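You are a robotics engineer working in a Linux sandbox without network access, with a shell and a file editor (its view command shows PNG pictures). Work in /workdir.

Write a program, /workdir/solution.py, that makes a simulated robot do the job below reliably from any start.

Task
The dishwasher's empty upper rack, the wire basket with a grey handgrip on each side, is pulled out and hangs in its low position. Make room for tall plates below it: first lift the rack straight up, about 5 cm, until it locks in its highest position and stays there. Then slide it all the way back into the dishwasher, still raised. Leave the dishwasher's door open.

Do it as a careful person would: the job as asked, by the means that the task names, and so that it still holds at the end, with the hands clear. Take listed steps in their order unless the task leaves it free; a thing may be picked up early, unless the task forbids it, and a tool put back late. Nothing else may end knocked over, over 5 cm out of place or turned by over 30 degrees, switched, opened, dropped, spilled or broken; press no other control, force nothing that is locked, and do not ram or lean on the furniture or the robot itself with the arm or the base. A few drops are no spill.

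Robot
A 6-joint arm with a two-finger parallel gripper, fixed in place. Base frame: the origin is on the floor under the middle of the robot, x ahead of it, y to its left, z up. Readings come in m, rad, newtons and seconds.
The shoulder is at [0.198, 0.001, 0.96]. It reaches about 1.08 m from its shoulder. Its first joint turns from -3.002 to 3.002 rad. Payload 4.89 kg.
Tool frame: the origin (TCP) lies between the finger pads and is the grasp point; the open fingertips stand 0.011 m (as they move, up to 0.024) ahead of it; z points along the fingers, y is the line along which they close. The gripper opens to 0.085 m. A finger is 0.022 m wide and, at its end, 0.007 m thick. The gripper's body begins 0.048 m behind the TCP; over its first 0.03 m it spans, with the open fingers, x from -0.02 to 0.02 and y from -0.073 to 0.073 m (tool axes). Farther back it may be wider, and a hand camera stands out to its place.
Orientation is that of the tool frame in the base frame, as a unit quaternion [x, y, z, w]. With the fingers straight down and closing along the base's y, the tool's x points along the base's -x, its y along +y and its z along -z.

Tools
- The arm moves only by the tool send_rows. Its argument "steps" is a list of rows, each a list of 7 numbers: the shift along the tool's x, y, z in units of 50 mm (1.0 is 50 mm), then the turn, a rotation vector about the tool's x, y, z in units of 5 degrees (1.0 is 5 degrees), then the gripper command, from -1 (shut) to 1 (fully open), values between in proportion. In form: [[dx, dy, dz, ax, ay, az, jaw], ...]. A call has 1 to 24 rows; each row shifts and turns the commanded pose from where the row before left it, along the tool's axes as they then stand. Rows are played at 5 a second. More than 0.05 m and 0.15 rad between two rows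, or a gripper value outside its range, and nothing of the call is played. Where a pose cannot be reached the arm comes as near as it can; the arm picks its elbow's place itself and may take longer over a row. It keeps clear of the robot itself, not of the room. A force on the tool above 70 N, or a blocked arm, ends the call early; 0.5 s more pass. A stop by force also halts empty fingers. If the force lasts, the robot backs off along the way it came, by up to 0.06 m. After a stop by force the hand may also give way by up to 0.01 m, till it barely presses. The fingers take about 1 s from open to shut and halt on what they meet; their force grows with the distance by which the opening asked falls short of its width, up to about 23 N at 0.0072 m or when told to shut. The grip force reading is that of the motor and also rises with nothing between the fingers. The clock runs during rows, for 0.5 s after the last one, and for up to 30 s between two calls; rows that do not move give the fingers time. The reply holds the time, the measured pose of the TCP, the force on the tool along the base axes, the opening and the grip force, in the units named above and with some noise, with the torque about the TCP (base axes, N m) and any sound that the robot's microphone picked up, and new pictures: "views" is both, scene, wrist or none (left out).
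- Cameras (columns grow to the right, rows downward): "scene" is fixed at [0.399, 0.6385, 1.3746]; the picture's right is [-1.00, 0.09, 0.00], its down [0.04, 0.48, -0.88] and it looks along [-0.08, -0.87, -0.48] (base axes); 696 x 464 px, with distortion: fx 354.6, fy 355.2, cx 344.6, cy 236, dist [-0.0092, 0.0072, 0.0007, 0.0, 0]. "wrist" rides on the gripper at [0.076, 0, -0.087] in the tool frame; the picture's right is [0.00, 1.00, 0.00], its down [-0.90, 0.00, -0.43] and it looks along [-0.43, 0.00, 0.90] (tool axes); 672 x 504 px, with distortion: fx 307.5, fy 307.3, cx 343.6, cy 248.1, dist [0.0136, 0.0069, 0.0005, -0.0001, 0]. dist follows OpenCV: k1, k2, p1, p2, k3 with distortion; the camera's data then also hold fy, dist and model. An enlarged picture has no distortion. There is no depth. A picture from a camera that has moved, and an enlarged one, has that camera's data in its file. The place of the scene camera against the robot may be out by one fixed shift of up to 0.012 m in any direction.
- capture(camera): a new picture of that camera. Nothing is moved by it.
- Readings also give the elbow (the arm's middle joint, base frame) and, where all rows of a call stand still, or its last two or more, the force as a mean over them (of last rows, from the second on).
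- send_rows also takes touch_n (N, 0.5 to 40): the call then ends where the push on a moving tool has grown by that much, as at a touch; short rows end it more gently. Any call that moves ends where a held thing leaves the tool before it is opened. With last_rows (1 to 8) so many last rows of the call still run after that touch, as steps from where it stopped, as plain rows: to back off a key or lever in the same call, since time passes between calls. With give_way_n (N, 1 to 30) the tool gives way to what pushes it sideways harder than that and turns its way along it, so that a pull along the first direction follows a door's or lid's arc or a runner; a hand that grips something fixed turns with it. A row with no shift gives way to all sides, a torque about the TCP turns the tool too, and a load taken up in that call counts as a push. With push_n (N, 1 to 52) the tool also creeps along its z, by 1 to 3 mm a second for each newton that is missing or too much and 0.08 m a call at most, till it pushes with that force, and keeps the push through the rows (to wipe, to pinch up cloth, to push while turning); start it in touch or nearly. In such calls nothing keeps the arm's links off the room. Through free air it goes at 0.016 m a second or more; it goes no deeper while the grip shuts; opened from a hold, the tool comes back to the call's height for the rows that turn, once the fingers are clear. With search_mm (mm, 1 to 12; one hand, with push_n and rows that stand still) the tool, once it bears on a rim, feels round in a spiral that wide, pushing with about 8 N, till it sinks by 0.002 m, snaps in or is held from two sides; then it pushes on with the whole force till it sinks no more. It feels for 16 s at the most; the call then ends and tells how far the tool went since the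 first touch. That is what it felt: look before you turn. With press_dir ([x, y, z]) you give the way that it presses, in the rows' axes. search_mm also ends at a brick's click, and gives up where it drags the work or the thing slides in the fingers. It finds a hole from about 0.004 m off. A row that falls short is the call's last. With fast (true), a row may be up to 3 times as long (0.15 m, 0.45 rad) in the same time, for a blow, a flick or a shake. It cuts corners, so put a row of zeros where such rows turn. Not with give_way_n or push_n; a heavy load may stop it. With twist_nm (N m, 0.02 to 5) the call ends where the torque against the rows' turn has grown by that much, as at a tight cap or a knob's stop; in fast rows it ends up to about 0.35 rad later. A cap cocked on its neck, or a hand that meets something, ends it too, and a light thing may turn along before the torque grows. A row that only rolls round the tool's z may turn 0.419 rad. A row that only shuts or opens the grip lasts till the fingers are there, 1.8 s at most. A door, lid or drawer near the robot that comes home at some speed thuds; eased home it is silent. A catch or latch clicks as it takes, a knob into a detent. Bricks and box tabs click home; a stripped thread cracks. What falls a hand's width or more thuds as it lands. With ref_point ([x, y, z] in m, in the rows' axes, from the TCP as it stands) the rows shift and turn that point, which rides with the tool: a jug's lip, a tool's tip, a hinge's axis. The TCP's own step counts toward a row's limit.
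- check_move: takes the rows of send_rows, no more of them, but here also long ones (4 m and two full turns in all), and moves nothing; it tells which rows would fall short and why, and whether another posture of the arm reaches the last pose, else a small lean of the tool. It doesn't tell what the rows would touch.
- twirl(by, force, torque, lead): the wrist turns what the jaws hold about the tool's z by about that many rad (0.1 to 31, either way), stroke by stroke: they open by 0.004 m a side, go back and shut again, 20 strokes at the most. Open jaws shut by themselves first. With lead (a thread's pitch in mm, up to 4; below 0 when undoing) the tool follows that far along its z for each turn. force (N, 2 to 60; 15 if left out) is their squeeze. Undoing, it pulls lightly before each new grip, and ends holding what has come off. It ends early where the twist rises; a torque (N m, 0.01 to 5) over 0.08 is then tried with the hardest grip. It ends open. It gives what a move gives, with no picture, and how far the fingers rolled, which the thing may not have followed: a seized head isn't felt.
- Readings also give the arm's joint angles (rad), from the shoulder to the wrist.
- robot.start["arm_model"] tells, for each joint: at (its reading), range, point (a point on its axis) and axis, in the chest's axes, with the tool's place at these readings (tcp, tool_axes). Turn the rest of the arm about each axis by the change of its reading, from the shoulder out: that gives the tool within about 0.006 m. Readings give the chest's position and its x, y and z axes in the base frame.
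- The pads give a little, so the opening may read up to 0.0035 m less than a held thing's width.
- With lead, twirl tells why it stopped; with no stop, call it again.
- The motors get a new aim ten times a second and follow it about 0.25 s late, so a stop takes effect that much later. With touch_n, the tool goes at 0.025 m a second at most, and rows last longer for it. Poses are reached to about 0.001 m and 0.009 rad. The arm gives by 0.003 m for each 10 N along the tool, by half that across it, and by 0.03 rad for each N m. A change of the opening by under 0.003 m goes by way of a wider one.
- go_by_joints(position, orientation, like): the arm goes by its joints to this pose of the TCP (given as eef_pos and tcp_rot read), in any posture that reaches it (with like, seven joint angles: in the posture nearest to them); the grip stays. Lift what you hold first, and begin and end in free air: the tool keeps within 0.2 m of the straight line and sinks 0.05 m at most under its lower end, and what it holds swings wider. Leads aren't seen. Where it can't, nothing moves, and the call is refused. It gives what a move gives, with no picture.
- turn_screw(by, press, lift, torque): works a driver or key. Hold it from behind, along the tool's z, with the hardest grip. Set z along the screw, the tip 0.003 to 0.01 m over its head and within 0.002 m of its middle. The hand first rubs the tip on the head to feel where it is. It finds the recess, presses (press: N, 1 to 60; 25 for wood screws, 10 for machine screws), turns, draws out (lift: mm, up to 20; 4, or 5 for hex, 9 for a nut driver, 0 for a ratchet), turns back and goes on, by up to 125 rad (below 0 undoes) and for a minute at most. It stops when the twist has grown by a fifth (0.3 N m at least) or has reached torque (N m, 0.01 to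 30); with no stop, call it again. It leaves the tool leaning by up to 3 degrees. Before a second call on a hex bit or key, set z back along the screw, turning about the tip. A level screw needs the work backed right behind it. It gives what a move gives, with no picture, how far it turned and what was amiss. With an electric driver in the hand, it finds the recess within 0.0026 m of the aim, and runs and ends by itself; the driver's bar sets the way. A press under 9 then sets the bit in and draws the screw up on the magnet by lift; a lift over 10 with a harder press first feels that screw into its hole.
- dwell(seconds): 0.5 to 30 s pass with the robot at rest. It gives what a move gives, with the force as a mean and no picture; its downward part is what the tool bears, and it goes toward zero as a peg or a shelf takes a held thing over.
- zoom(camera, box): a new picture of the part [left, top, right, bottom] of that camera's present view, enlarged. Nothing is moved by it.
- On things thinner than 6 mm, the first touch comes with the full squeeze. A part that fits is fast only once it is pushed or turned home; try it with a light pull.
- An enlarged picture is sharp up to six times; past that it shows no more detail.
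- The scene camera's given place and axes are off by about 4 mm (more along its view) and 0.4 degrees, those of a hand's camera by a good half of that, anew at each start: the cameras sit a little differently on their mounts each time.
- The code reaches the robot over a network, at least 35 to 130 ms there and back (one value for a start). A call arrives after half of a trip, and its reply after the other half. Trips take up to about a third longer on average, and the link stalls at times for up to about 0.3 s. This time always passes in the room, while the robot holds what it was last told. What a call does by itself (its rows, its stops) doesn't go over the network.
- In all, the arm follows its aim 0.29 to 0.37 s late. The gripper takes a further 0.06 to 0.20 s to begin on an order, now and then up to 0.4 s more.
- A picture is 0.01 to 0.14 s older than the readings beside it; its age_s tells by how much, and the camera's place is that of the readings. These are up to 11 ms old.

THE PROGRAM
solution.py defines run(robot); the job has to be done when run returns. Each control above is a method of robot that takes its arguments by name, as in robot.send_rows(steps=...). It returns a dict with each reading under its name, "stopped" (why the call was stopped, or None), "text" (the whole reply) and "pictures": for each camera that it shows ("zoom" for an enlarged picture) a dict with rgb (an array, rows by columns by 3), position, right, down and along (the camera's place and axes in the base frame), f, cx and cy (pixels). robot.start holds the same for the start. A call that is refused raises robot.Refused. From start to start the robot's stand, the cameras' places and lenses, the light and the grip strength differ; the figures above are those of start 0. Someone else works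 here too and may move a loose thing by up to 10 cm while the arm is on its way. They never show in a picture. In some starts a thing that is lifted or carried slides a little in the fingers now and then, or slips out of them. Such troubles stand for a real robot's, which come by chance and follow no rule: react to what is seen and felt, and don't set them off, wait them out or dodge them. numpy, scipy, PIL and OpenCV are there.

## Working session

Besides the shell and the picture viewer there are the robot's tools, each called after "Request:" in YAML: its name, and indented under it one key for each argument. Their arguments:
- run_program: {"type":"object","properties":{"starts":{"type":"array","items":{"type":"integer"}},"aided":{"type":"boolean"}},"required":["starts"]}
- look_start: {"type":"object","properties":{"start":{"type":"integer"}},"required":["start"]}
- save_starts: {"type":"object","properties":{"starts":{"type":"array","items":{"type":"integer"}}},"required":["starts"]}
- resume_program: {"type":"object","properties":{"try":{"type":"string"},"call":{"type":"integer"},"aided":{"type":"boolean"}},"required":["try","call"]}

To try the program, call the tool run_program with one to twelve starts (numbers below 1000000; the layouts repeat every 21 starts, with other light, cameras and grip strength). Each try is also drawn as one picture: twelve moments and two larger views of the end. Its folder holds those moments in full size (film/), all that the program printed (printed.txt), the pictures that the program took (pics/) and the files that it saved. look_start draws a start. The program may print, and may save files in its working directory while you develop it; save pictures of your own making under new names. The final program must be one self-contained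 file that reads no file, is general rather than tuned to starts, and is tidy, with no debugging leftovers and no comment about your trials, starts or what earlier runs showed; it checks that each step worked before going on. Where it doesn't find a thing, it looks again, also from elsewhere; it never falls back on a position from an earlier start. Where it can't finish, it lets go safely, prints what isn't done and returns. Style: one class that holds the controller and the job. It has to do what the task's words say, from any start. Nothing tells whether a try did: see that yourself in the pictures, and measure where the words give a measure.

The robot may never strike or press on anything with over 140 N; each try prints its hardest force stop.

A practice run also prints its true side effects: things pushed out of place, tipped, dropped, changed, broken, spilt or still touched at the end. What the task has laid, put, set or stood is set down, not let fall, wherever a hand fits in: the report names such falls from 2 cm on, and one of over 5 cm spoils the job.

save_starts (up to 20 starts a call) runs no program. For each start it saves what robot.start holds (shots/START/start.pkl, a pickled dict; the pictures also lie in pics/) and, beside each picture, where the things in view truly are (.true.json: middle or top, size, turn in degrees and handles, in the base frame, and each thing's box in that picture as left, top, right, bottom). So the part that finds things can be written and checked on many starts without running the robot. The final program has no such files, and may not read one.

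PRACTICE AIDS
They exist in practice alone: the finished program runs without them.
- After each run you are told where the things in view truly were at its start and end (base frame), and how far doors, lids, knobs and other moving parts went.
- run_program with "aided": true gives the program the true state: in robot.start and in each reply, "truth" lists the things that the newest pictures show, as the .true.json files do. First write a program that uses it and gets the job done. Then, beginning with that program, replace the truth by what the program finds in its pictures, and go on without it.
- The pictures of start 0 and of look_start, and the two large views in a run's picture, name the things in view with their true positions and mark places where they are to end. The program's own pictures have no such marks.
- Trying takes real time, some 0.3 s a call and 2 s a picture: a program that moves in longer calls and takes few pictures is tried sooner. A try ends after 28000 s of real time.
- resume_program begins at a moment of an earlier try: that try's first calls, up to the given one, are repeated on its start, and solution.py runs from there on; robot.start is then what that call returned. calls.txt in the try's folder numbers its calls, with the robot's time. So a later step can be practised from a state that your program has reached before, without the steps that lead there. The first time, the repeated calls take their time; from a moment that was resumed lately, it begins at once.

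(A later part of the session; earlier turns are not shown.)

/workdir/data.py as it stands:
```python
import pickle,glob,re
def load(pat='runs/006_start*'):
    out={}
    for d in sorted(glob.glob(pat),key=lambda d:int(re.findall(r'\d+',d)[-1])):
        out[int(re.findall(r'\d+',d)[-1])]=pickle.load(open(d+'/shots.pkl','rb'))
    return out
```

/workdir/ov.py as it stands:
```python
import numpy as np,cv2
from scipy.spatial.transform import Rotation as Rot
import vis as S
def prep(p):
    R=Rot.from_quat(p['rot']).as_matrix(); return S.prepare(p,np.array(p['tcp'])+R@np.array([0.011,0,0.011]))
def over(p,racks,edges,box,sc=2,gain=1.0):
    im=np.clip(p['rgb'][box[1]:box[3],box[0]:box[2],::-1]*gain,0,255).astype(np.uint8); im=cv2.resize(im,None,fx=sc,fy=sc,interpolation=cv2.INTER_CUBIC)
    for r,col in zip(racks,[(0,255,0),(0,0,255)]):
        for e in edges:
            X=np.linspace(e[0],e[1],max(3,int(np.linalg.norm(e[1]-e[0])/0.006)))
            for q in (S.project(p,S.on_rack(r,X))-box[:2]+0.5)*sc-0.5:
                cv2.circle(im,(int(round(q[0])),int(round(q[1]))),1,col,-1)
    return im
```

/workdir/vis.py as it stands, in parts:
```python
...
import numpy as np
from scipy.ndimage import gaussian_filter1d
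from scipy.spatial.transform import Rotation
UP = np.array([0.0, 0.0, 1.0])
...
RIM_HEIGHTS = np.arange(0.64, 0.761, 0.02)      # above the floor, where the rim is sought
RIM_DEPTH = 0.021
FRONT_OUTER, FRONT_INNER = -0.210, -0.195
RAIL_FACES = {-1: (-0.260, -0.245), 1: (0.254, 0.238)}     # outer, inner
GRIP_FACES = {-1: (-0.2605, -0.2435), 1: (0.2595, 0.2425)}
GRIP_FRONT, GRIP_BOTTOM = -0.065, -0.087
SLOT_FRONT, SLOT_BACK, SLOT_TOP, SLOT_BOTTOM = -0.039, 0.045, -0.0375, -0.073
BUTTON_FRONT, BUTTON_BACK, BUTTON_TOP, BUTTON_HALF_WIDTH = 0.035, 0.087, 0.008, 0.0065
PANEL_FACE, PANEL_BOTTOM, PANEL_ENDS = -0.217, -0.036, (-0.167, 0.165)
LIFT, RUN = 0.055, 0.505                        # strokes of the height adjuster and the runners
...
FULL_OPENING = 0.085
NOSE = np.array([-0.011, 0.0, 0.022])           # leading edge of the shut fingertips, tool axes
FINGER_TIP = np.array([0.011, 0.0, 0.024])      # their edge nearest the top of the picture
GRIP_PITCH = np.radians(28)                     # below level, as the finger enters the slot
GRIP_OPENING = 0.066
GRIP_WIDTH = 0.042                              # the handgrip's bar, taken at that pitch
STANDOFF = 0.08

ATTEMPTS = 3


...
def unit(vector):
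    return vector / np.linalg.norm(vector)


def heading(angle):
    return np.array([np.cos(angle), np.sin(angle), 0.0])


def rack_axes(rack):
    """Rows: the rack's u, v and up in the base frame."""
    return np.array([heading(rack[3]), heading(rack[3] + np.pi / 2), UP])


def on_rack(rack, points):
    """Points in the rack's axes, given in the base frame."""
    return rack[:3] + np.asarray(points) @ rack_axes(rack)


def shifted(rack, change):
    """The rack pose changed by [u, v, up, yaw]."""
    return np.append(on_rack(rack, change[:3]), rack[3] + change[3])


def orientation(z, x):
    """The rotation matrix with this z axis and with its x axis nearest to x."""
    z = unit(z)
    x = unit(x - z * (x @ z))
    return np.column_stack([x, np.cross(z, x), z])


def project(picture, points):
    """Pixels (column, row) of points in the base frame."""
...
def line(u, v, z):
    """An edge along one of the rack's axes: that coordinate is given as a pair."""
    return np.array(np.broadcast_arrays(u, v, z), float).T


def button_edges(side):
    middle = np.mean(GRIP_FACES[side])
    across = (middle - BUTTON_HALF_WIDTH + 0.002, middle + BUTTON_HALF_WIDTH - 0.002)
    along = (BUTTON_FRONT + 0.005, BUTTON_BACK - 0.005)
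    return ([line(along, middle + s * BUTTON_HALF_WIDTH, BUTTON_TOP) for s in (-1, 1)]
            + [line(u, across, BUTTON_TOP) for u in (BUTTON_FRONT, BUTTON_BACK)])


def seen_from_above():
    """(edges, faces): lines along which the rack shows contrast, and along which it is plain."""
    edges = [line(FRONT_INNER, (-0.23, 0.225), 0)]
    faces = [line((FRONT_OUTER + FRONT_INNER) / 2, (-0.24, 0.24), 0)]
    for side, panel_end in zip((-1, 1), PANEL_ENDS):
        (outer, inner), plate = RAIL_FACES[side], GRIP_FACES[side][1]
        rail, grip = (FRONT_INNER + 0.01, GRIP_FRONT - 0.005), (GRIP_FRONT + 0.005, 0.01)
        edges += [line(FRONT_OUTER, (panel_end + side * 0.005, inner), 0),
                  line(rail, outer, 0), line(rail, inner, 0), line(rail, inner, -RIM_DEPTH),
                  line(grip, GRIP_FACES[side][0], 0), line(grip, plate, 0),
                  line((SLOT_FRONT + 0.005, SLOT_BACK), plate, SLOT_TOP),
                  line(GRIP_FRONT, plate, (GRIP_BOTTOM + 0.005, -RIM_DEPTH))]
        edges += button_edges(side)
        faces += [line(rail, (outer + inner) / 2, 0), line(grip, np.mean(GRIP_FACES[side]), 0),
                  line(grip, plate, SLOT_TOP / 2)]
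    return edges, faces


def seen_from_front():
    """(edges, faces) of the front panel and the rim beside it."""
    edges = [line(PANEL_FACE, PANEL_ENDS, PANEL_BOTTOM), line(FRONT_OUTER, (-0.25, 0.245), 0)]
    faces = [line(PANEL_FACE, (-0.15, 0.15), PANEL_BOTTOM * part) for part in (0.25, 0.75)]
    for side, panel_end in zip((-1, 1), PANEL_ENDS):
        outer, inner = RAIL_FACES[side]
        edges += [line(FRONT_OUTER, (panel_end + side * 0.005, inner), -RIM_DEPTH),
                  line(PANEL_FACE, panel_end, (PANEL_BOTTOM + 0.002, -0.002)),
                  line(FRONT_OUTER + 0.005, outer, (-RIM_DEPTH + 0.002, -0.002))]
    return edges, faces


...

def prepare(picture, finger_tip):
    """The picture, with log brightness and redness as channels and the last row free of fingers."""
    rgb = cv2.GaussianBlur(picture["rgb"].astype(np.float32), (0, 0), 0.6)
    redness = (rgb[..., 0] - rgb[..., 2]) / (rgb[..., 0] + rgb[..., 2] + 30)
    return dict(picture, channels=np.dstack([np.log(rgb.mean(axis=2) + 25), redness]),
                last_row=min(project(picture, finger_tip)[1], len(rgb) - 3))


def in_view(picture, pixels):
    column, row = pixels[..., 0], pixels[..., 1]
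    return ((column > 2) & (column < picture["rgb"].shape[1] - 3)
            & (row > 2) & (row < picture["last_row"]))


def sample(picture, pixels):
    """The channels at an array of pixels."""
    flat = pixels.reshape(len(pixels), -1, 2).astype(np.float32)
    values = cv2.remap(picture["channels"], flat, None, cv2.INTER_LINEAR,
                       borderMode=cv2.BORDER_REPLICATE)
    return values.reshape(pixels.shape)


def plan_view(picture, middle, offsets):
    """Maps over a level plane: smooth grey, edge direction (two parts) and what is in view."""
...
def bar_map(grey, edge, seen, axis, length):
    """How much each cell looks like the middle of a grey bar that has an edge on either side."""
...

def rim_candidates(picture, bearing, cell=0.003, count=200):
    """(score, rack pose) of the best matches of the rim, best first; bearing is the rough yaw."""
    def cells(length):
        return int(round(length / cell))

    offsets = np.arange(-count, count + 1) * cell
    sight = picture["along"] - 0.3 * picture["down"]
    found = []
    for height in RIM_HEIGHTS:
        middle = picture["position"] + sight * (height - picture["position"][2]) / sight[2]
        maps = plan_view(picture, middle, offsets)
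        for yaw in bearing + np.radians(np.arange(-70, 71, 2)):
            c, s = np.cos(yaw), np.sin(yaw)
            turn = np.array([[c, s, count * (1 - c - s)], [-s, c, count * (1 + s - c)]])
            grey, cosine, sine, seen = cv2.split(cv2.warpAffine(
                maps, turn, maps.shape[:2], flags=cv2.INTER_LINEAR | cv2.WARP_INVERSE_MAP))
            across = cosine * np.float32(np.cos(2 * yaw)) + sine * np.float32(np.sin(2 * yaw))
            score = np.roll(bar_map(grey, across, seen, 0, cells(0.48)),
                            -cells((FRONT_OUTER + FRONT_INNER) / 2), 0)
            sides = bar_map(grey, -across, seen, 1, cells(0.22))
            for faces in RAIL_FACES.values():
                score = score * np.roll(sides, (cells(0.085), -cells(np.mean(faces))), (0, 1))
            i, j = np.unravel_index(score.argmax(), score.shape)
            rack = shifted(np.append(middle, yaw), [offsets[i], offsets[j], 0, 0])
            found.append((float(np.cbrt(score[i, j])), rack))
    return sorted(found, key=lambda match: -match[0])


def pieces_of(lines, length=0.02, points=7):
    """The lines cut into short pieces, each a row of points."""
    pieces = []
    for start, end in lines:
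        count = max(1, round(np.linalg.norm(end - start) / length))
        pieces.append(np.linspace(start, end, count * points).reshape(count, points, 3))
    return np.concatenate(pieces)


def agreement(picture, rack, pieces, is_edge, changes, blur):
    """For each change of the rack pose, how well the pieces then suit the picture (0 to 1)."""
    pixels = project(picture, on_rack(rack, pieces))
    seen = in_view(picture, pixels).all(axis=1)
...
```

```bash
cd /workdir; python3 - <<'E'
s=open('vis.py').read()
s=s.replace('FRONT_OUTER, FRONT_INNER = -0.210, -0.195','FRONT_OUTER, FRONT_INNER = -0.211, -0.1945')
s=s.replace("GRIP_FRONT, GRIP_BOTTOM = -0.065, -0.087\nSLOT_FRONT, SLOT_BACK, SLOT_TOP, SLOT_BOTTOM = -0.039, 0.045, -0.0375, -0.073\nBUTTON_FRONT, BUTTON_BACK, BUTTON_TOP, BUTTON_HALF_WIDTH = 0.035, 0.087, 0.008, 0.0065",
"GRIP_FRONT, GRIP_BOTTOM = -0.067, -0.087\nSLOT_FRONT, SLOT_BACK, SLOT_TOP = -0.039, 0.045, -0.0375\nBUTTON_FRONT, BUTTON_BACK, BUTTON_TOP, BUTTON_HALF_WIDTH = 0.033, 0.086, 0.008, 0.006")
s=s.replace('GRIP_OPENING = 0.066','GRIP_OPENING = 0.074')
s=s.replace('''def button_edges(side):''','''def button_line(side):
    return line((BUTTON_FRONT + 0.006, BUTTON_BACK - 0.006), np.mean(GRIP_FACES[side]), BUTTON_TOP)


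def button_edges(side):''')
s=s.replace('''    """(edges, faces): lines along which the rack shows contrast, and along which it is plain."""''','''    """Lines on the rack, in three lists: along edges, over plain faces and over black parts."""''')
s=s.replace('''                  line(grip, plate, SLOT_TOP / 2)]
    return edges, faces''','''                  line(grip, plate, SLOT_TOP / 2)]
    return edges, faces, [button_line(side) for side in (-1, 1)]''')
s=s.replace('''    """(edges, faces) of the front panel and the rim beside it."""''','''    """The same for the front panel and the rim beside it."""''')
s=s.replace('''(-RIM_DEPTH + 0.002, -0.002))]
    return edges, faces''','''(-RIM_DEPTH + 0.002, -0.002))]
    return edges, faces, []''')
a=s.index('def rim_candidates'); 
s=s[:a]+'''def rim_candidates(picture, bearing, cell=0.003, count=200):
    """For each height, (score, rack pose) of the rim's best match with a yaw near the bearing."""
    def cells(length):
        return int(round(length / cell))

    def match(maps, middle, yaw):
        c, s = np.cos(yaw), np.sin(yaw)
        turn = np.array([[c, s, count * (1 - c - s)], [-s, c, count * (1 + s - c)]])
        grey, cosine, sine, seen = cv2.split(cv2.warpAffine(
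            maps, turn, maps.shape[:2], flags=cv2.INTER_LINEAR | cv2.WARP_INVERSE_MAP))
        across = cosine * np.float32(np.cos(2 * yaw)) + sine * np.float32(np.sin(2 * yaw))
        front = bar_map(grey, across, seen, 0, cells(0.48))
        sides = bar_map(grey, -across, seen, 1, cells(0.22))
        score = np.roll(front, -cells((FRONT_OUTER + FRONT_INNER) / 2), 0)
        for faces in RAIL_FACES.values():
            score = score * np.roll(sides, (cells(0.085), -cells(np.mean(faces))), (0, 1))
        i, j = np.unravel_index(score.argmax(), score.shape)
        return np.cbrt(score[i, j]), shifted(np.append(middle, yaw), [offsets[i], offsets[j], 0, 0])

    offsets = np.arange(-count, count + 1) * cell
    sight = picture["along"] - 0.3 * picture["down"]
    found = []
    for height in RIM_HEIGHTS:
        middle = picture["position"] + sight * (height - picture["position"][2]) / sight[2]
        maps = plan_view(picture, middle, offsets)
        found.append(best(match(maps, middle, bearing + turn)
                          for turn in np.radians(np.arange(-70, 71, 2))))
    return found


def pieces_of(model, lengths=(0.02, 0.02, 0.006), points=7):
    """The model's lines cut into short rows of points, and the kind of line each is from."""
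    pieces, kinds = [], []
    for kind, lines in enumerate(model):
        for start, end in lines:
            count = max(1, round(np.linalg.norm(end - start) / lengths[kind]))
            pieces += list(np.linspace(start, end, count * points).reshape(count, points, 3))
            kinds += [kind] * count
    return np.array(pieces), np.array(kinds)


def agreement(picture, rack, model, changes, blur):
    """For each change of the rack pose, how well the model then suits the picture (0 to 1)."""
    pieces, kinds = pieces_of(model)
    pixels = project(picture, on_rack(rack, pieces))
    seen = in_view(picture, pixels).all(axis=1)
    if seen.mean() < 0.7:
        return np.zeros(len(changes))
    pieces, kinds, pixels = pieces[seen], kinds[seen], pixels[seen]
    normals = (pixels[:, -1] - pixels[:, 0])[:, ::-1] * [1, -1]
    normals /= np.linalg.norm(normals, axis=1, keepdims=True) + 1e-9

    # How far each change moves each piece across itself, in quarter pixels.
    slopes = [((project(picture, on_rack(shifted(rack, 1e-3 * axis), pieces)) - pixels)
               .mean(axis=1) * normals).sum(axis=1) / 1e-3 for axis in np.eye(4)]
    moves = np.rint(4 * changes @ slopes).astype(int)
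    reach = np.abs(moves).max() + 16

    # How much the picture looks like an edge, a plain face or a black part across each piece.
    across = np.arange(-reach - 2, reach + 3)[:, None] / 4
    profiles = sample(picture, pixels[:, :, None] + across * normals[:, None, None])
    steps = profiles[:, :, 4:] - profiles[:, :, :-4]
    contrast = np.linalg.norm(steps.mean(axis=1), axis=2)
    brightness = profiles[:, :, 2:-2, 0].mean(axis=1)
    edge = contrast / (maximum_filter1d(contrast, 25) + 0.02)
    plain = 1 / (1 + (np.linalg.norm(steps, axis=3).mean(axis=1) / 0.05) ** 2)
    black = np.clip((maximum_filter1d(brightness, 49) - brightness) / 0.8, 0, 1)
    suits = gaussian_filter1d(np.choose(kinds[:, None], [edge, plain, black]), 4 * blur)
    return suits[np.arange(len(pieces)), moves + reach].mean(axis=1)


def fit_pose(picture, rack, model, spans, steps):
    """(quality, rack pose) of the best fit near this pose, found from coarse to fine.

    Each row of spans is a change [u, v, up, yaw] that is searched both ways.
    """
    grid = np.array(list(itertools.product(np.linspace(-1, 1, 2 * steps + 1), repeat=len(spans))))
    for scale in (1, 0.4, 0.1):
        changes = grid @ spans * scale
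        scores = agreement(picture, rack, model, changes, blur=scale)
        rack = shifted(rack, changes[scores.argmax()])
    return scores.max(), rack


def fit_rim(picture, rack):
    """fit_pose for a look from above, with the widest search along the line of sight."""
    sight = rack_axes(rack) @ unit(on_rack(rack, [-0.1, 0, 0]) - picture["position"])
    spans = np.array([[0.012, 0, 0, 0], [0, 0.012, 0, 0], [*(0.02 * sight), 0], [0, 0, 0, 0.035]])
    return fit_pose(picture, rack, seen_from_above(), spans, steps=6)


def buttons_show(picture, rack):
    """Whether both black release buttons are seen where this rack pose puts them."""
    for side in (-1, 1):
        button = np.linspace(*button_line(side), 9)
        grip = button - [0.09, 0, BUTTON_TOP]
        pixels = project(picture, on_rack(rack, [button, grip]))
        black, grey = sample(picture, pixels)[..., 0].mean(axis=1)
        if not in_view(picture, pixels).all() or grey - black < 0.4:
            return False
    return True
'''
s=s.replace('import gaussian_filter1d','import gaussian_filter1d, maximum_filter1d')
s=s.replace('''def prepare(picture''','''def best(matches):
    """Of (score, thing) pairs, the one with the highest score."""
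    return max(matches, key=lambda match: match[0])


def prepare(picture''')
open('vis.py','w').write(s)
E
cat > t_vis.py <<'E'
import numpy as np,time,sys,pickle
from ov import *
from data import load
D=load(); res={}
for k,d in D.items():
    O,u,v=d['truth']; T=np.array([O[0],O[1],0.68,np.arctan2(u[1],u[0])]); line='%2d'%k
    err=lambda r:'%5.1f %5.1f %5.1f %5.2f'%(*(1000*S.rack_axes(T)@(r-T)[:3]),np.degrees(r[3]-T[3]))
    for name in ('survey0','survey1','top'):
        p=prep(d[name]); t=time.time()
        if name=='top': p['last_row']=345
        C=S.rim_candidates(p,np.arctan2(p['down'][1],p['down'][0]))
        fits=[S.fit_rim(p,r) for _,r in C]
        q,r=S.best(fits); res[k,name]=r
        line+=' | c%.2f %s q %.2f (%s) b%d'%(S.best(C)[0],err(r),q,' '.join('%.0f'%(100*f[0]) for f in fits if np.linalg.norm(f[1]-r)>0.004),S.buttons_show(p,r))
    print(line,'%.1fs'%(time.time()-t))
E
python3 t_vis.py
```

```text
 1 | c0.68  -5.2   2.0   4.5 -0.19 q 0.75 (63 0 0 0 0) b0 | c0.72  -3.3   1.6   6.1 -0.25 q 0.80 (68 0 0 0) b1 | c0.69   0.7   3.0   4.3 -0.14 q 0.86 (69 75 57 0 62) b1 3.1s
 4 | c0.81   1.1  -6.4   1.6 -0.01 q 0.81 (70 48 0 0) b1 | c0.84   3.8  -0.8   2.7 -0.18 q 0.85 (72 55 53 52) b0 | c0.71   2.6  -3.7   0.3  0.05 q 0.85 (74 76 61 0 0 60) b1 2.8s
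 5 | c0.80  -1.7  -2.3   2.8 -0.12 q 0.79 (71 57 60 66) b1 | c0.76  -2.2   0.9   2.5 -0.22 q 0.79 (68 0 0 0) b1 | c0.78  -0.2  -0.5   1.0 -0.21 q 0.81 (68 66 58 0 0) b1 3.0s
 6 | c0.33 -21.9 -21.1 -14.5 -0.95 q 0.00 (0 0 0 0 0 0) b0 | c0.80  -1.8   2.8  -2.3 -0.24 q 0.84 (67 51 0 0 0) b1 | c0.72  -1.6   2.5  -3.3 -0.26 q 0.86 (70 57 0 0 59) b1 2.8s
 7 | c0.81  -4.6   5.2   2.2  0.18 q 0.80 (70 57 0 0) b0 | c0.76  -3.3   2.5   6.6  0.32 q 0.80 (68 66 70 68 68) b1 | c0.71  -0.0   4.8   1.8  0.36 q 0.86 (74 0 0 0 59) b1 2.8s
 8 | c0.37 -19.9 -32.0 -14.0 -3.47 q 0.00 (0 0 0 0 0 0) b0 | c0.75  -2.4  -1.0   1.3 -0.27 q 0.84 (67 48 0 51) b1 | c0.58  -0.7  -1.5   0.8 -0.15 q 0.85 (70 0 0 0 0) b1 2.6s
 9 | c0.29 -17.0 -33.0 -16.7 -2.08 q 0.00 (0 0 0 0 0 0) b0 | c0.77   0.8  -5.8   1.8 -0.41 q 0.79 (71 0 0 0) b1 | c0.77   1.0  -3.2   0.0 -0.25 q 0.81 (67 56 0 0 0) b1 2.7s
11 | c0.36  36.1 -259.2  34.7 -90.25 q 0.59 (0 52 0 0 57) b0 | c0.82  -0.4  -6.4   0.6 -0.29 q 0.82 (66 48 0 0) b1 | c0.75   1.4  -4.3   0.9 -0.20 q 0.87 (74 0 59 0 61) b1 2.9s
13 | c0.83  -3.3  -5.1   1.2 -0.19 q 0.83 (73 57 0 0) b0 | c0.82  -6.0  -3.4   2.0 -0.18 q 0.81 (71 75 69 49) b1 | c0.71  -3.3  -2.0   1.3 -0.08 q 0.87 (75 0 0 59) b1 2.9s
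15 | c0.56   8.7   8.1 -37.9 -0.16 q 0.73 (0 0 0 0 0 0) b0 | c0.77   3.7   0.2  -6.7 -0.30 q 0.84 (69 51 0 0 0) b1 | c0.75   1.4   1.1  -9.4 -0.17 q 0.84 (74 0 0 0 0) b1 2.6s
18 | c0.62   3.4  -1.0 -19.4  0.04 q 0.70 (0 0 0 0 0 0) b0 | c0.77  -2.7  -6.9  -4.4 -0.18 q 0.84 (70 52 0 55 0) b1 | c0.66  -3.3  -4.0  -4.0 -0.23 q 0.86 (68 0 0 0 57) b1 2.8s
20 | c0.36 -16.4 -25.6 -14.3 -2.52 q 0.00 (0 0 0 0 0 0) b0 | c0.68  -0.5   2.1  -0.7 -0.18 q 0.83 (64 52 73 50 54) b1 | c0.56   0.2   0.9  -2.0 -0.12 q 0.85 (74 76 58 0 0 53) b1 2.9s
```

```bash
cd /workdir; cat > ctl.py <<'E'


# ---------------------------------------------------------------- the job

class RackJob:
    """Moves the arm, and with it finds, raises and stows the rack."""

    def __init__(self, robot):
        self.robot = robot
        self.reading = robot.start
        self.aim = self.pose()              # the commanded pose, from which rows are counted
        self.jaw = 1.0
        self.clicked = False
        self.to_do = ["raising the rack", "sliding the rack in"]

        position, rotation = self.aim
        camera = robot.start["pictures"]["wrist"]
        self.camera_place = rotation.T @ (camera["position"] - position)
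        self.camera_axes = rotation.T @ np.column_stack([camera[k] for k in ("right", "down", "along")])
        self.base = np.array(robot.start["arm_model"]["point"][0]) * [1, 1, 0]

    def run(self):
        try:
            low = self.find_rack()
            raised = self.raise_rack(low)
            self.to_do.pop(0)
            self.stow_rack(low, raised)
            print("Done: the rack is locked in its highest position and is all the way in.")
        except (RuntimeError, self.robot.Refused) as trouble:
            print(f"Not done: {' and '.join(self.to_do)}, because {trouble}.")
            self.withdraw()

    # ------------------------------------------------------------ moving

    def pose(self):
        """The measured position and rotation matrix of the tool."""
        return (np.array(self.reading["eef_pos"]),
                Rotation.from_quat(self.reading["tcp_rot"]).as_matrix())

    def rows(self, poses):
        """The rows that lead from the commanded pose through these poses."""
        rows = []
        for (p0, r0), (p1, r1) in zip([self.aim] + poses, poses):
            turn = Rotation.from_matrix(r0.T @ r1).as_rotvec(degrees=True)
            rows.append([*(r0.T @ (p1 - p0) / 0.05).tolist(), *(turn / 5).tolist(), self.jaw])
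        return rows

    def follow(self, poses, **options):
        """Go through the poses, one a row. False if the arm stopped short of the last."""
        for first in range(0, len(poses), 24):
            batch = poses[first:first + 24]
            self.reading = self.robot.send_rows(steps=self.rows(batch), views="none", **options)
            self.clicked |= "click" in str(self.reading.get("heard", ""))
            if self.reading["stopped"] or "out of reach" in self.reading["text"]:
                self.aim = self.pose()
                return False
            self.aim = batch[-1]
        return True

    def path(self, position, rotation, step):
        """Evenly spaced poses on the straight way from the commanded pose to this one."""
        p0, r0 = self.aim
        turn = Rotation.from_matrix(r0.T @ rotation).as_rotvec()
        count = int(max(np.linalg.norm(position - p0) / step, np.linalg.norm(turn) / 0.1)) + 1
        return [(p0 + part * (position - p0), r0 @ Rotation.from_rotvec(part * turn).as_matrix())
                for part in np.arange(1, count + 1) / count]

    def travel(self, position, rotation, step=0.03):
        """Go straight to a pose through free air, and come to rest there."""
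        if not self.follow(self.path(position, rotation, step) + [(position, rotation)] * 2):
            raise RuntimeError(f"the arm was held up ({self.reading['stopped'] or 'out of reach'})")

    def shift(self, offset, step, **options):
        """Shift the tool without turning it. False if it stopped short, as at a touch."""
        return self.follow(self.path(self.aim[0] + offset, self.aim[1], step), **options)

    def set_opening(self, opening):
        self.jaw = 2 * opening / FULL_OPENING - 1
        self.follow([self.aim])

    def load(self):
        """The weight that the tool bears, in newtons."""
        self.reading = self.robot.dwell(seconds=0.6)
        return -self.reading.get("mean force", self.reading["contact_force"])[2]

    def holding(self):
        return self.jaw == -1 and abs(self.reading["opening"] - GRIP_WIDTH) < 0.009

    def let_go(self):
        """Open the fingers, after setting the rack down if it still hangs on them."""
        if self.holding() and self.load() > BORNE:
            self.shift(-LIFT * UP, 0.002, touch_n=20)
        self.set_opening(GRIP_OPENING)

    def withdraw(self):
        """Leave the rack safely when the job cannot be finished."""
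        try:
            if self.holding():
                self.let_go()
            self.shift(-STANDOFF * self.aim[1][:, 2], 0.01, touch_n=15)
        except self.robot.Refused as refusal:
            print(f"The hand could not be drawn back: {refusal}")

    # ------------------------------------------------------------ looking

    def look(self, place, target, down):
        """A prepared picture from the hand camera at this place; down is the picture's downward way."""
        picture_down, left, along = orientation(target - place, down).T
        axes = np.column_stack([-left, picture_down, along])
        rotation = Rotation.from_matrix(axes @ self.camera_axes.T).as_matrix()
        self.travel(place - rotation @ self.camera_place, rotation)
        picture = self.robot.capture(camera="wrist")["pictures"]["wrist"]
        position, rotation = self.pose()
        return prepare(picture, position + rotation @ FINGER_TIP)

    def find_rack(self):
        """Look down all round the robot, from where the hand is outward, until the rack shows."""
        position, rotation = self.aim
        self.travel(position + UP * max(0.0, SURVEY_HEIGHT - 0.2 - position[2]), rotation)
        start = np.arctan2(*(position - self.base)[1::-1])
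        bearings = [start + turn for turn in 0.6 * np.array([0, 1, -1, 2, -2, 3, -3])]
        for bearing in (b for b in bearings if abs(b) < 2.3):
            self.swing_to(bearing)
            outward = heading(bearing)
            place = self.base + SURVEY_RADIUS * outward + SURVEY_HEIGHT * UP
            picture = self.look(place, place + 0.55 * outward - UP, outward)
            score, guess = best(rim_candidates(picture, bearing))
            rack = self.measure_rack(guess) if score > RIM_LIKELY else None
            if rack is not None:
                return rack
        raise RuntimeError("the rack was not found")

    def swing_to(self, bearing):
        """Carry the hand round the base, at the height of the survey, to near this bearing."""
        start = np.arctan2(*(self.aim[0] - self.base)[1::-1])
        for part in np.linspace(start, bearing, int(abs(bearing - start) / 0.7) + 2)[1:-1]:
            place = self.base + (SURVEY_RADIUS + 0.08) * heading(part) + (SURVEY_HEIGHT - 0.1) * UP
            self.travel(place, orientation(-UP, -heading(part)))

    def measure_rack(self, guess):
        """The rack's pose as seen from above this guess, or None if no view bears it out."""
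        for place in ([-0.13, 0, 0.52], [-0.16, -0.1, 0.56], [-0.16, 0.1, 0.56], [-0.08, 0, 0.46]):
            picture = self.look(on_rack(guess, place), on_rack(guess, [0.1, 0, 0]), heading(guess[3]))
            bearing = np.arctan2(*(guess[:3] - self.base)[1::-1])
            candidates = rim_candidates(picture, bearing)
            quality, rack = best(fit_rim(picture, rack) for _, rack in candidates)
            if quality > RIM_FITS and buttons_show(picture, rack):
                return rack
            if best(candidates)[0] > RIM_LIKELY:
                guess = best(candidates)[1]
        return None

    # ------------------------------------------------------------ raising

    def raise_rack(self, low):
        """Lift the rack until it is seen to stay at the top; gives its pose there."""
        rack = low
        for bias in (0.003, -0.007, 0.012):
            stroke = low[2] + LIFT - rack[2]
            position, rotation = self.approach_handgrip(rack, bias)
            locked = self.take_handgrip(position) and self.lift(stroke)
            self.let_go()
            self.travel(self.aim[0] - STANDOFF * rotation[:, 2], rotation, step=0.01)
            self.travel(self.aim[0] + 0.12 * UP, rotation)
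            rack = self.measure_rack(shifted(rack, [0, 0, stroke if locked else 0, 0]))
            if rack is None:
                rack = self.find_rack()
            print(f"The rack stands {1000 * (rack[2] - low[2]):.0f} mm higher than at first.")
            if rack[2] - low[2] > LIFT - 0.008:
                return rack
        raise RuntimeError("the rack does not stay in its highest position")

    def approach_handgrip(self, rack, bias):
        """Stand off outside the nearer handgrip that is in reach; gives the pose that grips it.

        The fingers close across the bar above the slot; bias raises the aim.
        """
        u, v, _ = rack_axes(rack)
        nearer = 1 if (self.base - rack[:3]) @ v > 0 else -1
        for side in (nearer, -nearer):
            inward = -side * v * np.cos(GRIP_PITCH) - UP * np.sin(GRIP_PITCH)
            rotation = orientation(inward, -u)
            position = on_rack(rack, [0, np.mean(GRIP_FACES[side]), SLOT_TOP / 2 + bias]) + 0.004 * inward
            outside = position - STANDOFF * inward
            above = outside + 0.15 * UP
            way = [(point, rotation) for point in (above, outside, position, position + 0.09 * UP)]
            if "would fall short" not in self.robot.check_move(steps=self.rows(way)):
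                self.jaw = 2 * GRIP_OPENING / FULL_OPENING - 1
                self.travel(above, rotation)
                self.travel(outside, rotation, step=0.02)
                return position, rotation
        raise RuntimeError("neither handgrip is in reach")

    def take_handgrip(self, position):
        """Put the lower finger through the slot, feel for the bar above it, centre on it and grip."""
        self.shift(position - self.aim[0], 0.005, touch_n=6)
        if np.linalg.norm(self.pose()[0] - position) > 0.01:
            print("The finger did not go into the handgrip's slot.")
            return False
        closing = self.aim[1][:, 1] * np.sign(self.aim[1][2, 1])
        play = (GRIP_OPENING - GRIP_WIDTH) / 2
        if self.shift(2 * play * closing, 0.0014, touch_n=5):
            print("No handgrip was felt above the finger.")
            self.shift(-2 * play * closing, 0.005, touch_n=6)
            return False
        self.shift(-play * closing, 0.005)
        self.set_opening(0)
        if not self.holding():
            print("The fingers did not close on the handgrip.")
        return self.holding()

    def lift(self, stroke):
        """Lift straight up to the stop. True if the rack then hangs there by itself."""
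        top = self.pose()[0][2] + stroke
        self.shift(max(stroke - 0.01, 0.005) * UP, 0.002, touch_n=38)
        for firmness in (12, 18, 24):
            if not self.holding():
                print("The handgrip slipped out of the fingers.")
                return False
            self.shift((top + 0.02 - self.aim[0][2]) * UP, 0.0013, touch_n=firmness)
            self.aim = self.pose()
            self.shift(-0.002 * UP, 0.002)
            if self.load() < BORNE and self.holding() and self.pose()[0][2] > top - 0.01:
                return True
        return False

    # ------------------------------------------------------------ sliding in

    def stow_rack(self, low, raised):
        """Push the raised rack home, and check that it stays there and stays up."""
        out = np.array([low[0], low[1], raised[2], raised[3]])
        travelled = (raised - out)[:3] @ heading(out[3])
        self.jaw = -1.0
        position, rotation = self.pushing_pose(out, travelled - 0.03)
        self.travel(position + 0.15 * UP, rotation)
        for _ in range(3):
            self.travel(*self.pushing_pose(out, travelled - 0.03), step=0.02)
            felt_home = self.push(out)
            self.travel(*self.pushing_pose(out, self.pushed_to(out) - 0.05), step=0.01)
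            rack = self.measure_front(out)
            if rack is None:
                raise RuntimeError("the rack is not seen raised and in its place" if felt_home
                                   else "the rack did not run home")
            travelled = (rack - out)[:3] @ heading(out[3])
            print(f"The rack went in by {1000 * travelled:.0f} mm.")
            if felt_home and travelled > self.home - 0.015:
                return
        raise RuntimeError("the rack does not go all the way in")

    def pushing_pose(self, out, travelled):
        """The pose that puts the fingertips on the front panel when the rack has gone so far in.

        The hand starts steep, to keep off the robot's stand, and ends flat, to pass under the counter.
        """
        u = heading(out[3])
        pitch = np.radians(np.interp(travelled, [0, 0.33], [75, 25]))
        rotation = orientation(u * np.cos(pitch) - UP * np.sin(pitch), -u - UP)
        return on_rack(out, [PANEL_FACE + travelled, 0, PANEL_BOTTOM / 2]) - rotation @ NOSE, rotation

    def pushed_to(self, out):
        """How far in the fingertips would have the rack be."""
        position, rotation = self.pose()
        return (position + rotation @ NOSE - out[:3]) @ heading(out[3]) - PANEL_FACE

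    def push(self, out):
        """Push slowly, and slower still at the end. True if the rack's end stop was felt."""
        self.clicked = False
        for firmness in (12, 18, 24):
            here = self.pushed_to(out)
            slow = max(here, RUN - 0.03)
            marks = np.concatenate([np.arange(here + 0.002, slow, 0.02),
                                    np.arange(slow + 0.002, RUN + 0.03, 0.0015)])
            if self.follow([self.pushing_pose(out, mark) for mark in marks], touch_n=firmness):
                return False
            self.home = self.pushed_to(out)
            if self.home > RUN - 0.015 or (self.clicked and self.home > RUN / 2):
                return True
        return False

    def measure_front(self, out):
        """The raised rack's pose as seen from in front of the dishwasher, or None."""
        home = shifted(out, [self.home, 0, 0, 0])
        spans = np.diag([0.03, 0.015, 0.015, 0])[:3]
        for place in ([-0.32, 0, 0], [-0.35, 0.04, 0.02], [-0.35, -0.04, -0.02]):
            panel = on_rack(home, [PANEL_FACE, 0, 0])
            picture = self.look(panel + place @ rack_axes(home), panel, UP)
            quality, rack = fit_pose(picture, home, seen_from_front(), spans, steps=12)
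            print("front", quality, rack_axes(out) @ (rack - out)[:3])
            if quality > FRONT_FITS:
                return rack
        return None


def run(robot):
    RackJob(robot).run()
E
python3 - <<'E'
s=open('/workdir/vis.py').read()
s=s.replace('''ATTEMPTS = 3
''','''BORNE = 5.0                                     # newtons: with more, the rack hangs on the hand

# Looking.
SURVEY_RADIUS, SURVEY_HEIGHT = 0.37, 1.36       # the camera's place while the rack is sought
RIM_LIKELY, RIM_FITS, FRONT_FITS = 0.55, 0.74, 0.5      # least scores of a match and of the fits
''').replace('STANDOFF = 0.08\n\n','STANDOFF = 0.08\n')
open('/workdir/vis.py','w').write(s)
E
cat > dbg.py <<'E'


import pickle as _pk
class _Log:
    def __init__(s,r): s._r=r; s.start=r.start; s.Refused=r.Refused; s.f=open('log.txt','w'); s.pics=[]; s.n=0
    def __getattr__(s,name):
        fn=getattr(s._r,name)
        def call(**k):
            r=fn(**k); s.n+=1
            std=('time','eef_pos','tcp_rot','contact_force','mean force','moment','opening','grip_force','joint angles','elbow','chest position','chest axes',"joints allow a turn about the tool's z of")
            ex=[l for l in r['text'].split('\n') if l.split(':')[0] not in std]
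            s.f.write('%d %s n%d %s t%s p%s f%s op%s gf%s %s\n'%(s.n,name[:4],len(k.get('steps',[])),k.get('touch_n',''),r.get('time'),r.get('eef_pos'),r.get('mean force',r.get('contact_force')),r.get('opening'),r.get('grip_force'),ex if name!='capture' else '')); s.f.flush()
            if name=='capture':
                s.pics.append(dict(r['pictures']['wrist'],tcp=s.last['eef_pos'],rot=s.last['tcp_rot'])); _pk.dump(s.pics,open('pics.pkl','wb'))
            elif 'eef_pos' in r: s.last=r
            return r
        return call
def run(robot):
    RackJob(_Log(robot)).run()
E
cat vis.py ctl.py dbg.py > solution.py; python3 -c "import solution"
```

```text
(no output)
```

Request:
run_program:
  starts: [15,1,5]

```text
start 15: the program ran to its end; ended at 104 s after 36 calls; force stops 0; side effects: none; picture: runs/007_start15/film.png
truly, at the start (base frame, m): upper rack middle [0.644, -0.367, 0.612], slid to 0.055 (shut 0.0, open 0.055); upper rack carriage middle [0.661, -0.54, 0.602], slid to 0.505 (shut 0.0, open 0.505)
truly, at the end (base frame, m): upper rack middle [1.001, -0.724, 0.667], slid to 0.0004 (shut 0.0, open 0.055); upper rack carriage middle [1.018, -0.897, 0.602], slid to -0.0 (shut 0.0, open 0.505)
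truly, parts that move: upper rack slides from 0 (shut) to 55 (open) mm: 55 at the start, 0.1 to 55 on the way, 0.4 at the end; upper rack carriage slides from 0 (shut) to 505 (open) mm: 505 at the start, -0 to 505 on the way, -0 at the end; right rack release button slides from 0 (shut) to 3 (open) mm: -0 at the start, -0 to -0 on the way, -0 at the end; right folding tine row turns from 0 (shut) to 68 (open) degrees: 68 at the start, 68 to 68 on the way, 68 at the end; kitchen unit cupboard door turns from 0 (shut) to 94 (open) degrees: 0 at the start, 0 to 0 on the way, 0 at the end; upper spray arm turns from 0 (shut) to 360 (open) degrees: 0 at the start, 0 to 0 on the way, 0 at the end; telescopic rail slides from 0 (shut) to 252 (open) mm: 252.5 at the start, -0 to 252.5 on the way, -0 at the end; left folding tine row turns from 0 (shut) to 68 (open) degrees: 0 at the start, 0 to 0 on the way, 0 at the end
The rack stands 55 mm higher than at first.
front 0.75484985 [ 0.50072046 -0.00325     0.00825   ]
The rack went in by 501 mm.
Done: the rack is locked in its highest position and is all the way in.

start 1: the program ran to its end; ended at 99 s after 30 calls; force stops 0; side effects: none; picture: runs/007_start1/film.png
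truly, at the start (base frame, m): upper rack middle [0.403, 0.608, 0.612], slid to 0.055 (shut 0.0, open 0.055); upper rack carriage middle [0.575, 0.625, 0.602], slid to 0.505 (shut 0.0, open 0.505)
truly, at the end (base frame, m): upper rack middle [0.76, 0.965, 0.667], slid to 0.0004 (shut 0.0, open 0.055); upper rack carriage middle [0.932, 0.982, 0.602], slid to -0.0 (shut 0.0, open 0.505)
truly, parts that move: upper rack slides from 0 (shut) to 55 (open) mm: 55 at the start, 0.4 to 55 on the way, 0.4 at the end; upper rack carriage slides from 0 (shut) to 505 (open) mm: 505 at the start, -0 to 505 on the way, -0 at the end; right rack release button slides from 0 (shut) to 3 (open) mm: -0 at the start, -0 to -0 on the way, -0 at the end; right folding tine row turns from 0 (shut) to 68 (open) degrees: 68 at the start, 68 to 68 on the way, 68 at the end; kitchen unit cupboard door turns from 0 (shut) to 94 (open) degrees: 0 at the start, 0 to 0 on the way, 0 at the end; upper spray arm turns from 0 (shut) to 360 (open) degrees: 0 at the start, 0 to 0 on the way, 0 at the end; left folding tine row turns from 0 (shut) to 68 (open) degrees: 0 at the start, 0 to 0 on the way, 0 at the end; telescopic rail slides from 0 (shut) to 252 (open) mm: 252.5 at the start, -0 to 252.5 on the way, -0 at the end
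The rack stands 54 mm higher than at first.
front 0.8311549 [ 0.53800957  0.01875    -0.002625  ]
The rack went in by 538 mm.
Done: the rack is locked in its highest position and is all the way in.

start 5: the program ran to its end; ended at 110 s after 37 calls; force stops 0; side effects: none; picture: runs/007_start5/film.png
truly, at the start (base frame, m): upper rack middle [0.537, -0.474, 0.612], slid to 0.055 (shut 0.0, open 0.055); upper rack carriage middle [0.555, -0.646, 0.602], slid to 0.505 (shut 0.0, open 0.505); right rack release button middle [0.381, -0.666, 0.685], slid to -0.0 (shut 0.0, open 0.003); right folding tine row middle [0.521, -0.653, 0.58], turned to 68.0 degrees (shut 0.0, open 68.0)
truly, at the end (base frame, m): upper rack middle [0.895, -0.831, 0.667], slid to 0.0004 (shut 0.0, open 0.055); upper rack carriage middle [0.912, -1.003, 0.602], slid to -0.0 (shut 0.0, open 0.505)
truly, parts that move: upper rack slides from 0 (shut) to 55 (open) mm: 55 at the start, 0 to 55 on the way, 0.4 at the end; upper rack carriage slides from 0 (shut) to 505 (open) mm: 505 at the start, -0 to 505 on the way, -0 at the end; right rack release button slides from 0 (shut) to 3 (open) mm: -0 at the start, -0 to -0 on the way, -0 at the end; right folding tine row turns from 0 (shut) to 68 (open) degrees: 68 at the start, 68 to 68 on the way, 68 at the end; kitchen unit cupboard door turns from 0 (shut) to 94 (open) degrees: 0 at the start, 0 to 0 on the way, 0 at the end; upper spray arm turns from 0 (shut) to 360 (open) degrees: 0 at the start, 0 to 0 on the way, 0 at the end; left folding tine row turns from 0 (shut) to 68 (open) degrees: 0 at the start, 0 to 0 on the way, 0 at the end; telescopic rail slides from 0 (shut) to 252 (open)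 mm: 252.5 at the start, -0 to 252.5 on the way, -0 at the end
The rack stands 56 mm higher than at first.
front 0.80427974 [ 0.49021382 -0.00575    -0.002125  ]
The rack went in by 490 mm.
Done: the rack is locked in its highest position and is all the way in.
```

```bash
cd /workdir; cut -c1-250 runs/007_start5/log.txt; tail -n +9 runs/007_start1/log.txt | cut -c1-190; python3 -c "
from ov import *
import pickle,geo
ims=[]
for k,st in ((15,'A'),(1,'C'),(5,'B')):
    p=prep(pickle.load(open(f'runs/007_start{k}/pics.pkl','rb'))[-1]); O,y=geo.ST[st]; T=S.shifted(np.array([O[0],O[1],0.7346,y]),[0.505,0,0,0])
    ims.append(over(p,[T],S.seen_from_front()[0],(40,180,640,290),2,1.6))
cv2.imwrite('pics/a.png',np.vstack(ims))
"
```

```text
1 send n12  t3.1 p[0.2506, -0.5451, 1.1599] f[-0.12, 0.5, 0.65] op0.0853 gf0.1 []
2 send n15  t6.9 p[0.2088, -0.4243, 1.2774] f[-0.01, 0.16, -0.14] op0.0853 gf0.0 []
3 capt n0  tNone pNone fNone opNone gfNone 
4 send n13  t12.8 p[0.479, -0.4064, 1.0918] f[0.8, -0.07, -0.15] op0.0853 gf0.1 []
5 capt n0  tNone pNone fNone opNone gfNone 
6 chec n4  tNone pNone fNone opNone gfNone ['every row is in reach']
7 send n16  t20.4 p[0.2885, -0.668, 0.8509] f[-0.13, 0.2, 0.52] op0.0743 gf0.0 []
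8 send n10  t23.2 p[0.2885, -0.6677, 0.7015] f[-0.07, -0.15, -0.36] op0.0743 gf0.1 []
9 send n16 6 t27.2 p[0.339, -0.6183, 0.6633] f[-0.2, -0.5, 0.2] op0.0743 gf0.1 []
10 send n23 5 t30.2 p[0.3438, -0.6142, 0.6745] f[-0.5, -1.0, -0.6] op0.0745 gf1.1 ["stopped in row 12: the force on the tool changed by as much as was asked; the commanded pose now lies on the row's line, as far along as the tool got"]
11 send n4  t31.8 p[0.338, -0.6197, 0.661] f[-0.4, -0.7, -0.6] op0.0743 gf0.1 []
12 send n1  t34.0 p[0.3377, -0.6197, 0.6606] f[-0.02, -2.11, 0.06] op0.0425 gf34.6 []
13 send n23 38 t39.4 p[0.338, -0.6198, 0.7033] f[-4.1, -1.4, -19.4] op0.0425 gf34.3 []
14 send n24 12 t42.7 p[0.3385, -0.6202, 0.7158] f[-1.6, -2.5, -20.6] op0.0425 gf34.5 ["stopped in row 13: the force on the tool changed by as much as was asked; the commanded pose now lies on the row's line, as far along as the tool got"]
15 send n2  t43.8 p[0.3383, -0.6202, 0.7155] f[-0.3, -1.5, -15.4] op0.0425 gf34.3 []
16 dwel n0  t45.0 p[0.3382, -0.6202, 0.7155] f[-0.05, -1.42, -16.67] op0.0425 gf34.2 []
17 send n17 18 t47.4 p[0.3378, -0.6201, 0.7158] f[-0.3, -3.0, -21.2] op0.0425 gf34.8 ["stopped in row 9: the force on the tool changed by as much as was asked; the commanded pose now lies on the row's line, as far along as the tool got"]
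18 send n2  t48.5 p[0.3377, -0.62, 0.7156] f[-3.8, -2.0, -17.0] op0.0425 gf35.0 []
19 dwel n0  t49.7 p[0.3378, -0.6201, 0.7156] f[-2.67, -1.57, -16.81] op0.0425 gf34.0 []
20 send n17 24 t52.3 p[0.3376, -0.62, 0.716] f[0.6, -3.8, -24.3] op0.0425 gf34.2 ["stopped in row 10: the force on the tool changed by as much as was asked; the commanded pose now lies on the row's line, as far along as the tool got"]
21 send n2  t53.4 p[0.3376, -0.6201, 0.7156] f[-2.3, -3.4, -20.0] op0.0425 gf34.2 []
22 dwel n0  t54.6 p[0.3377, -0.6202, 0.7156] f[-2.75, -1.44, -17.88] op0.0425 gf34.7 []
23 dwel n0  t55.8 p[0.3377, -0.6202, 0.7157] f[-2.94, -1.27, -16.48] op0.0425 gf34.4 []
24 send n24 20 t57.3 p[0.3381, -0.6206, 0.7156] f[1.0, -2.6, -16.1] op0.0425 gf34.1 ["stopped in row 5: the force on the tool changed by as much as was asked; the commanded pose now lies on the row's line, as far along as the tool got"]
25 send n1  t59.3 p[0.3379, -0.6206, 0.7157] f[0.16, -0.01, -3.29] op0.0744 gf0.1 []
26 send n10  t62.1 p[0.2881, -0.6692, 0.754] f[0.11, -0.03, -0.16] op0.0744 gf0.0 []
27 send n7  t64.2 p[0.2874, -0.6695, 0.8739] f[-0.16, 0.34, 0.6] op0.0744 gf0.1 []
28 send n16  t68.2 p[0.4762, -0.4044, 1.1128] f[-0.32, 0.51, 0.24] op0.0744 gf0.0 []
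29 capt n0  tNone pNone fNone opNone gfNone 
30 send n13  t75.0 p[0.3322, -0.2576, 0.8894] f[-0.32, 0.4, -0.07] op0.0 gf19.3 []
31 send n10  t77.8 p[0.3305, -0.2568, 0.7398] f[0.07, -0.09, 0.15] op0.0 gf18.5 []
32 send n24 12 t96.8 p[0.6487, -0.5762, 0.7185] f[-2.2, 3.0, 1.5] op0.0 gf25.1 []
33 send n24 12 t103.6 p[0.7008, -0.6292, 0.7169] f[-7.0, 9.0, 0.9] op0.0 gf24.8 ['heard: click']
34 send n17 12 t105.0 p[0.7008, -0.6291, 0.7169] f[-1.5, 0.1, 0.8] op0.0 gf25.0 ["stopped in row 4: the force on the tool changed by as much as was asked; the commanded pose now lies on the row's line, as far along as the tool got"]
35 send n8  t107.4 p[0.6655, -0.5946, 0.7183] f[-0.02, 0.14, 0.19] op0.0 gf19.4 []
36 send n7  t109.5 p[0.5713, -0.4994, 0.7671] f[-0.76, 0.8, 0.22] op0.0 gf19.4 []
37 capt n0  tNone pNone fNone opNone gfNone 
9 send n16 6 t27.1 p[0.5442, 0.4115, 0.6665] f[-0.1, 0.1, 0.3] op0.0744 gf0.0 []
10 send n23 5 t29.6 p[0.5413, 0.4147, 0.6737] f[1.2, -0.6, -2.5] op0.0748 gf0.5 ["stopped in row 9: the force on the tool changed by as much as was asked; the commanded pose now lies on the 
11 send n4  t31.2 p[0.5469, 0.4098, 0.6602] f[0.9, 0.8, 0.2] op0.0739 gf0.0 []
12 send n1  t33.4 p[0.547, 0.4094, 0.6597] f[1.93, -0.53, -0.19] op0.0425 gf30.1 []
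13 send n23 38 t38.8 p[0.547, 0.4094, 0.6983] f[9.3, -3.6, -21.8] op0.0425 gf30.7 []
14 send n24 12 t42.3 p[0.5468, 0.4093, 0.714] f[1.0, -1.1, -4.8] op0.0425 gf30.4 ["stopped in row 15: the force on the tool changed by as much as was asked; the commanded pose now lies on th
15 send n2  t43.5 p[0.5468, 0.4093, 0.714] f[0.6, -1.0, 4.4] op0.0425 gf30.9 []
16 dwel n0  t44.7 p[0.5467, 0.4094, 0.7139] f[0.97, -1.09, 4.62] op0.0425 gf31.2 []
17 dwel n0  t46.0 p[0.5466, 0.4094, 0.7139] f[0.54, -1.3, 4.59] op0.0425 gf29.8 []
18 send n1  t48.0 p[0.5466, 0.4095, 0.7138] f[-0.01, -0.29, 0.1] op0.074 gf0.1 []
19 send n10  t50.7 p[0.5973, 0.359, 0.7511] f[-0.12, -0.02, 0.06] op0.074 gf0.0 []
20 send n7  t52.9 p[0.5973, 0.3598, 0.87] f[-0.18, 0.2, 0.56] op0.074 gf0.0 []
21 send n17  t57.0 p[0.3301, 0.5543, 1.1718] f[-0.22, 0.1, 0.34] op0.074 gf0.0 []
22 capt n0  tNone pNone fNone opNone gfNone 
23 send n14  t64.1 p[0.183, 0.4041, 0.8943] f[-0.1, -0.27, -0.28] op0.0 gf25.1 []
24 send n10  t66.9 p[0.1826, 0.4047, 0.7421] f[0.03, 0.08, 0.04] op0.0 gf24.8 []
25 send n24 12 t85.9 p[0.5063, 0.7221, 0.7205] f[-2.0, -1.3, 1.2] op0.0 gf21.7 []
26 send n24 12 t92.7 p[0.5567, 0.774, 0.7184] f[-6.1, -7.9, 1.4] op0.0 gf21.2 ['heard: click']
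27 send n17 12 t94.2 p[0.5567, 0.7739, 0.7184] f[-0.3, -1.2, 1.3] op0.0 gf25.1 ["stopped in row 4: the force on the tool changed by as much as was asked; the commanded pose now lies on the r
28 send n8  t96.5 p[0.5206, 0.74, 0.7199] f[-0.26, 0.19, 0.06] op0.0 gf25.2 []
29 send n7  t98.7 p[0.4268, 0.6447, 0.7715] f[-0.72, -0.89, -0.04] op0.0 gf24.8 []
30 capt n0  tNone pNone fNone opNone gfNone 
```

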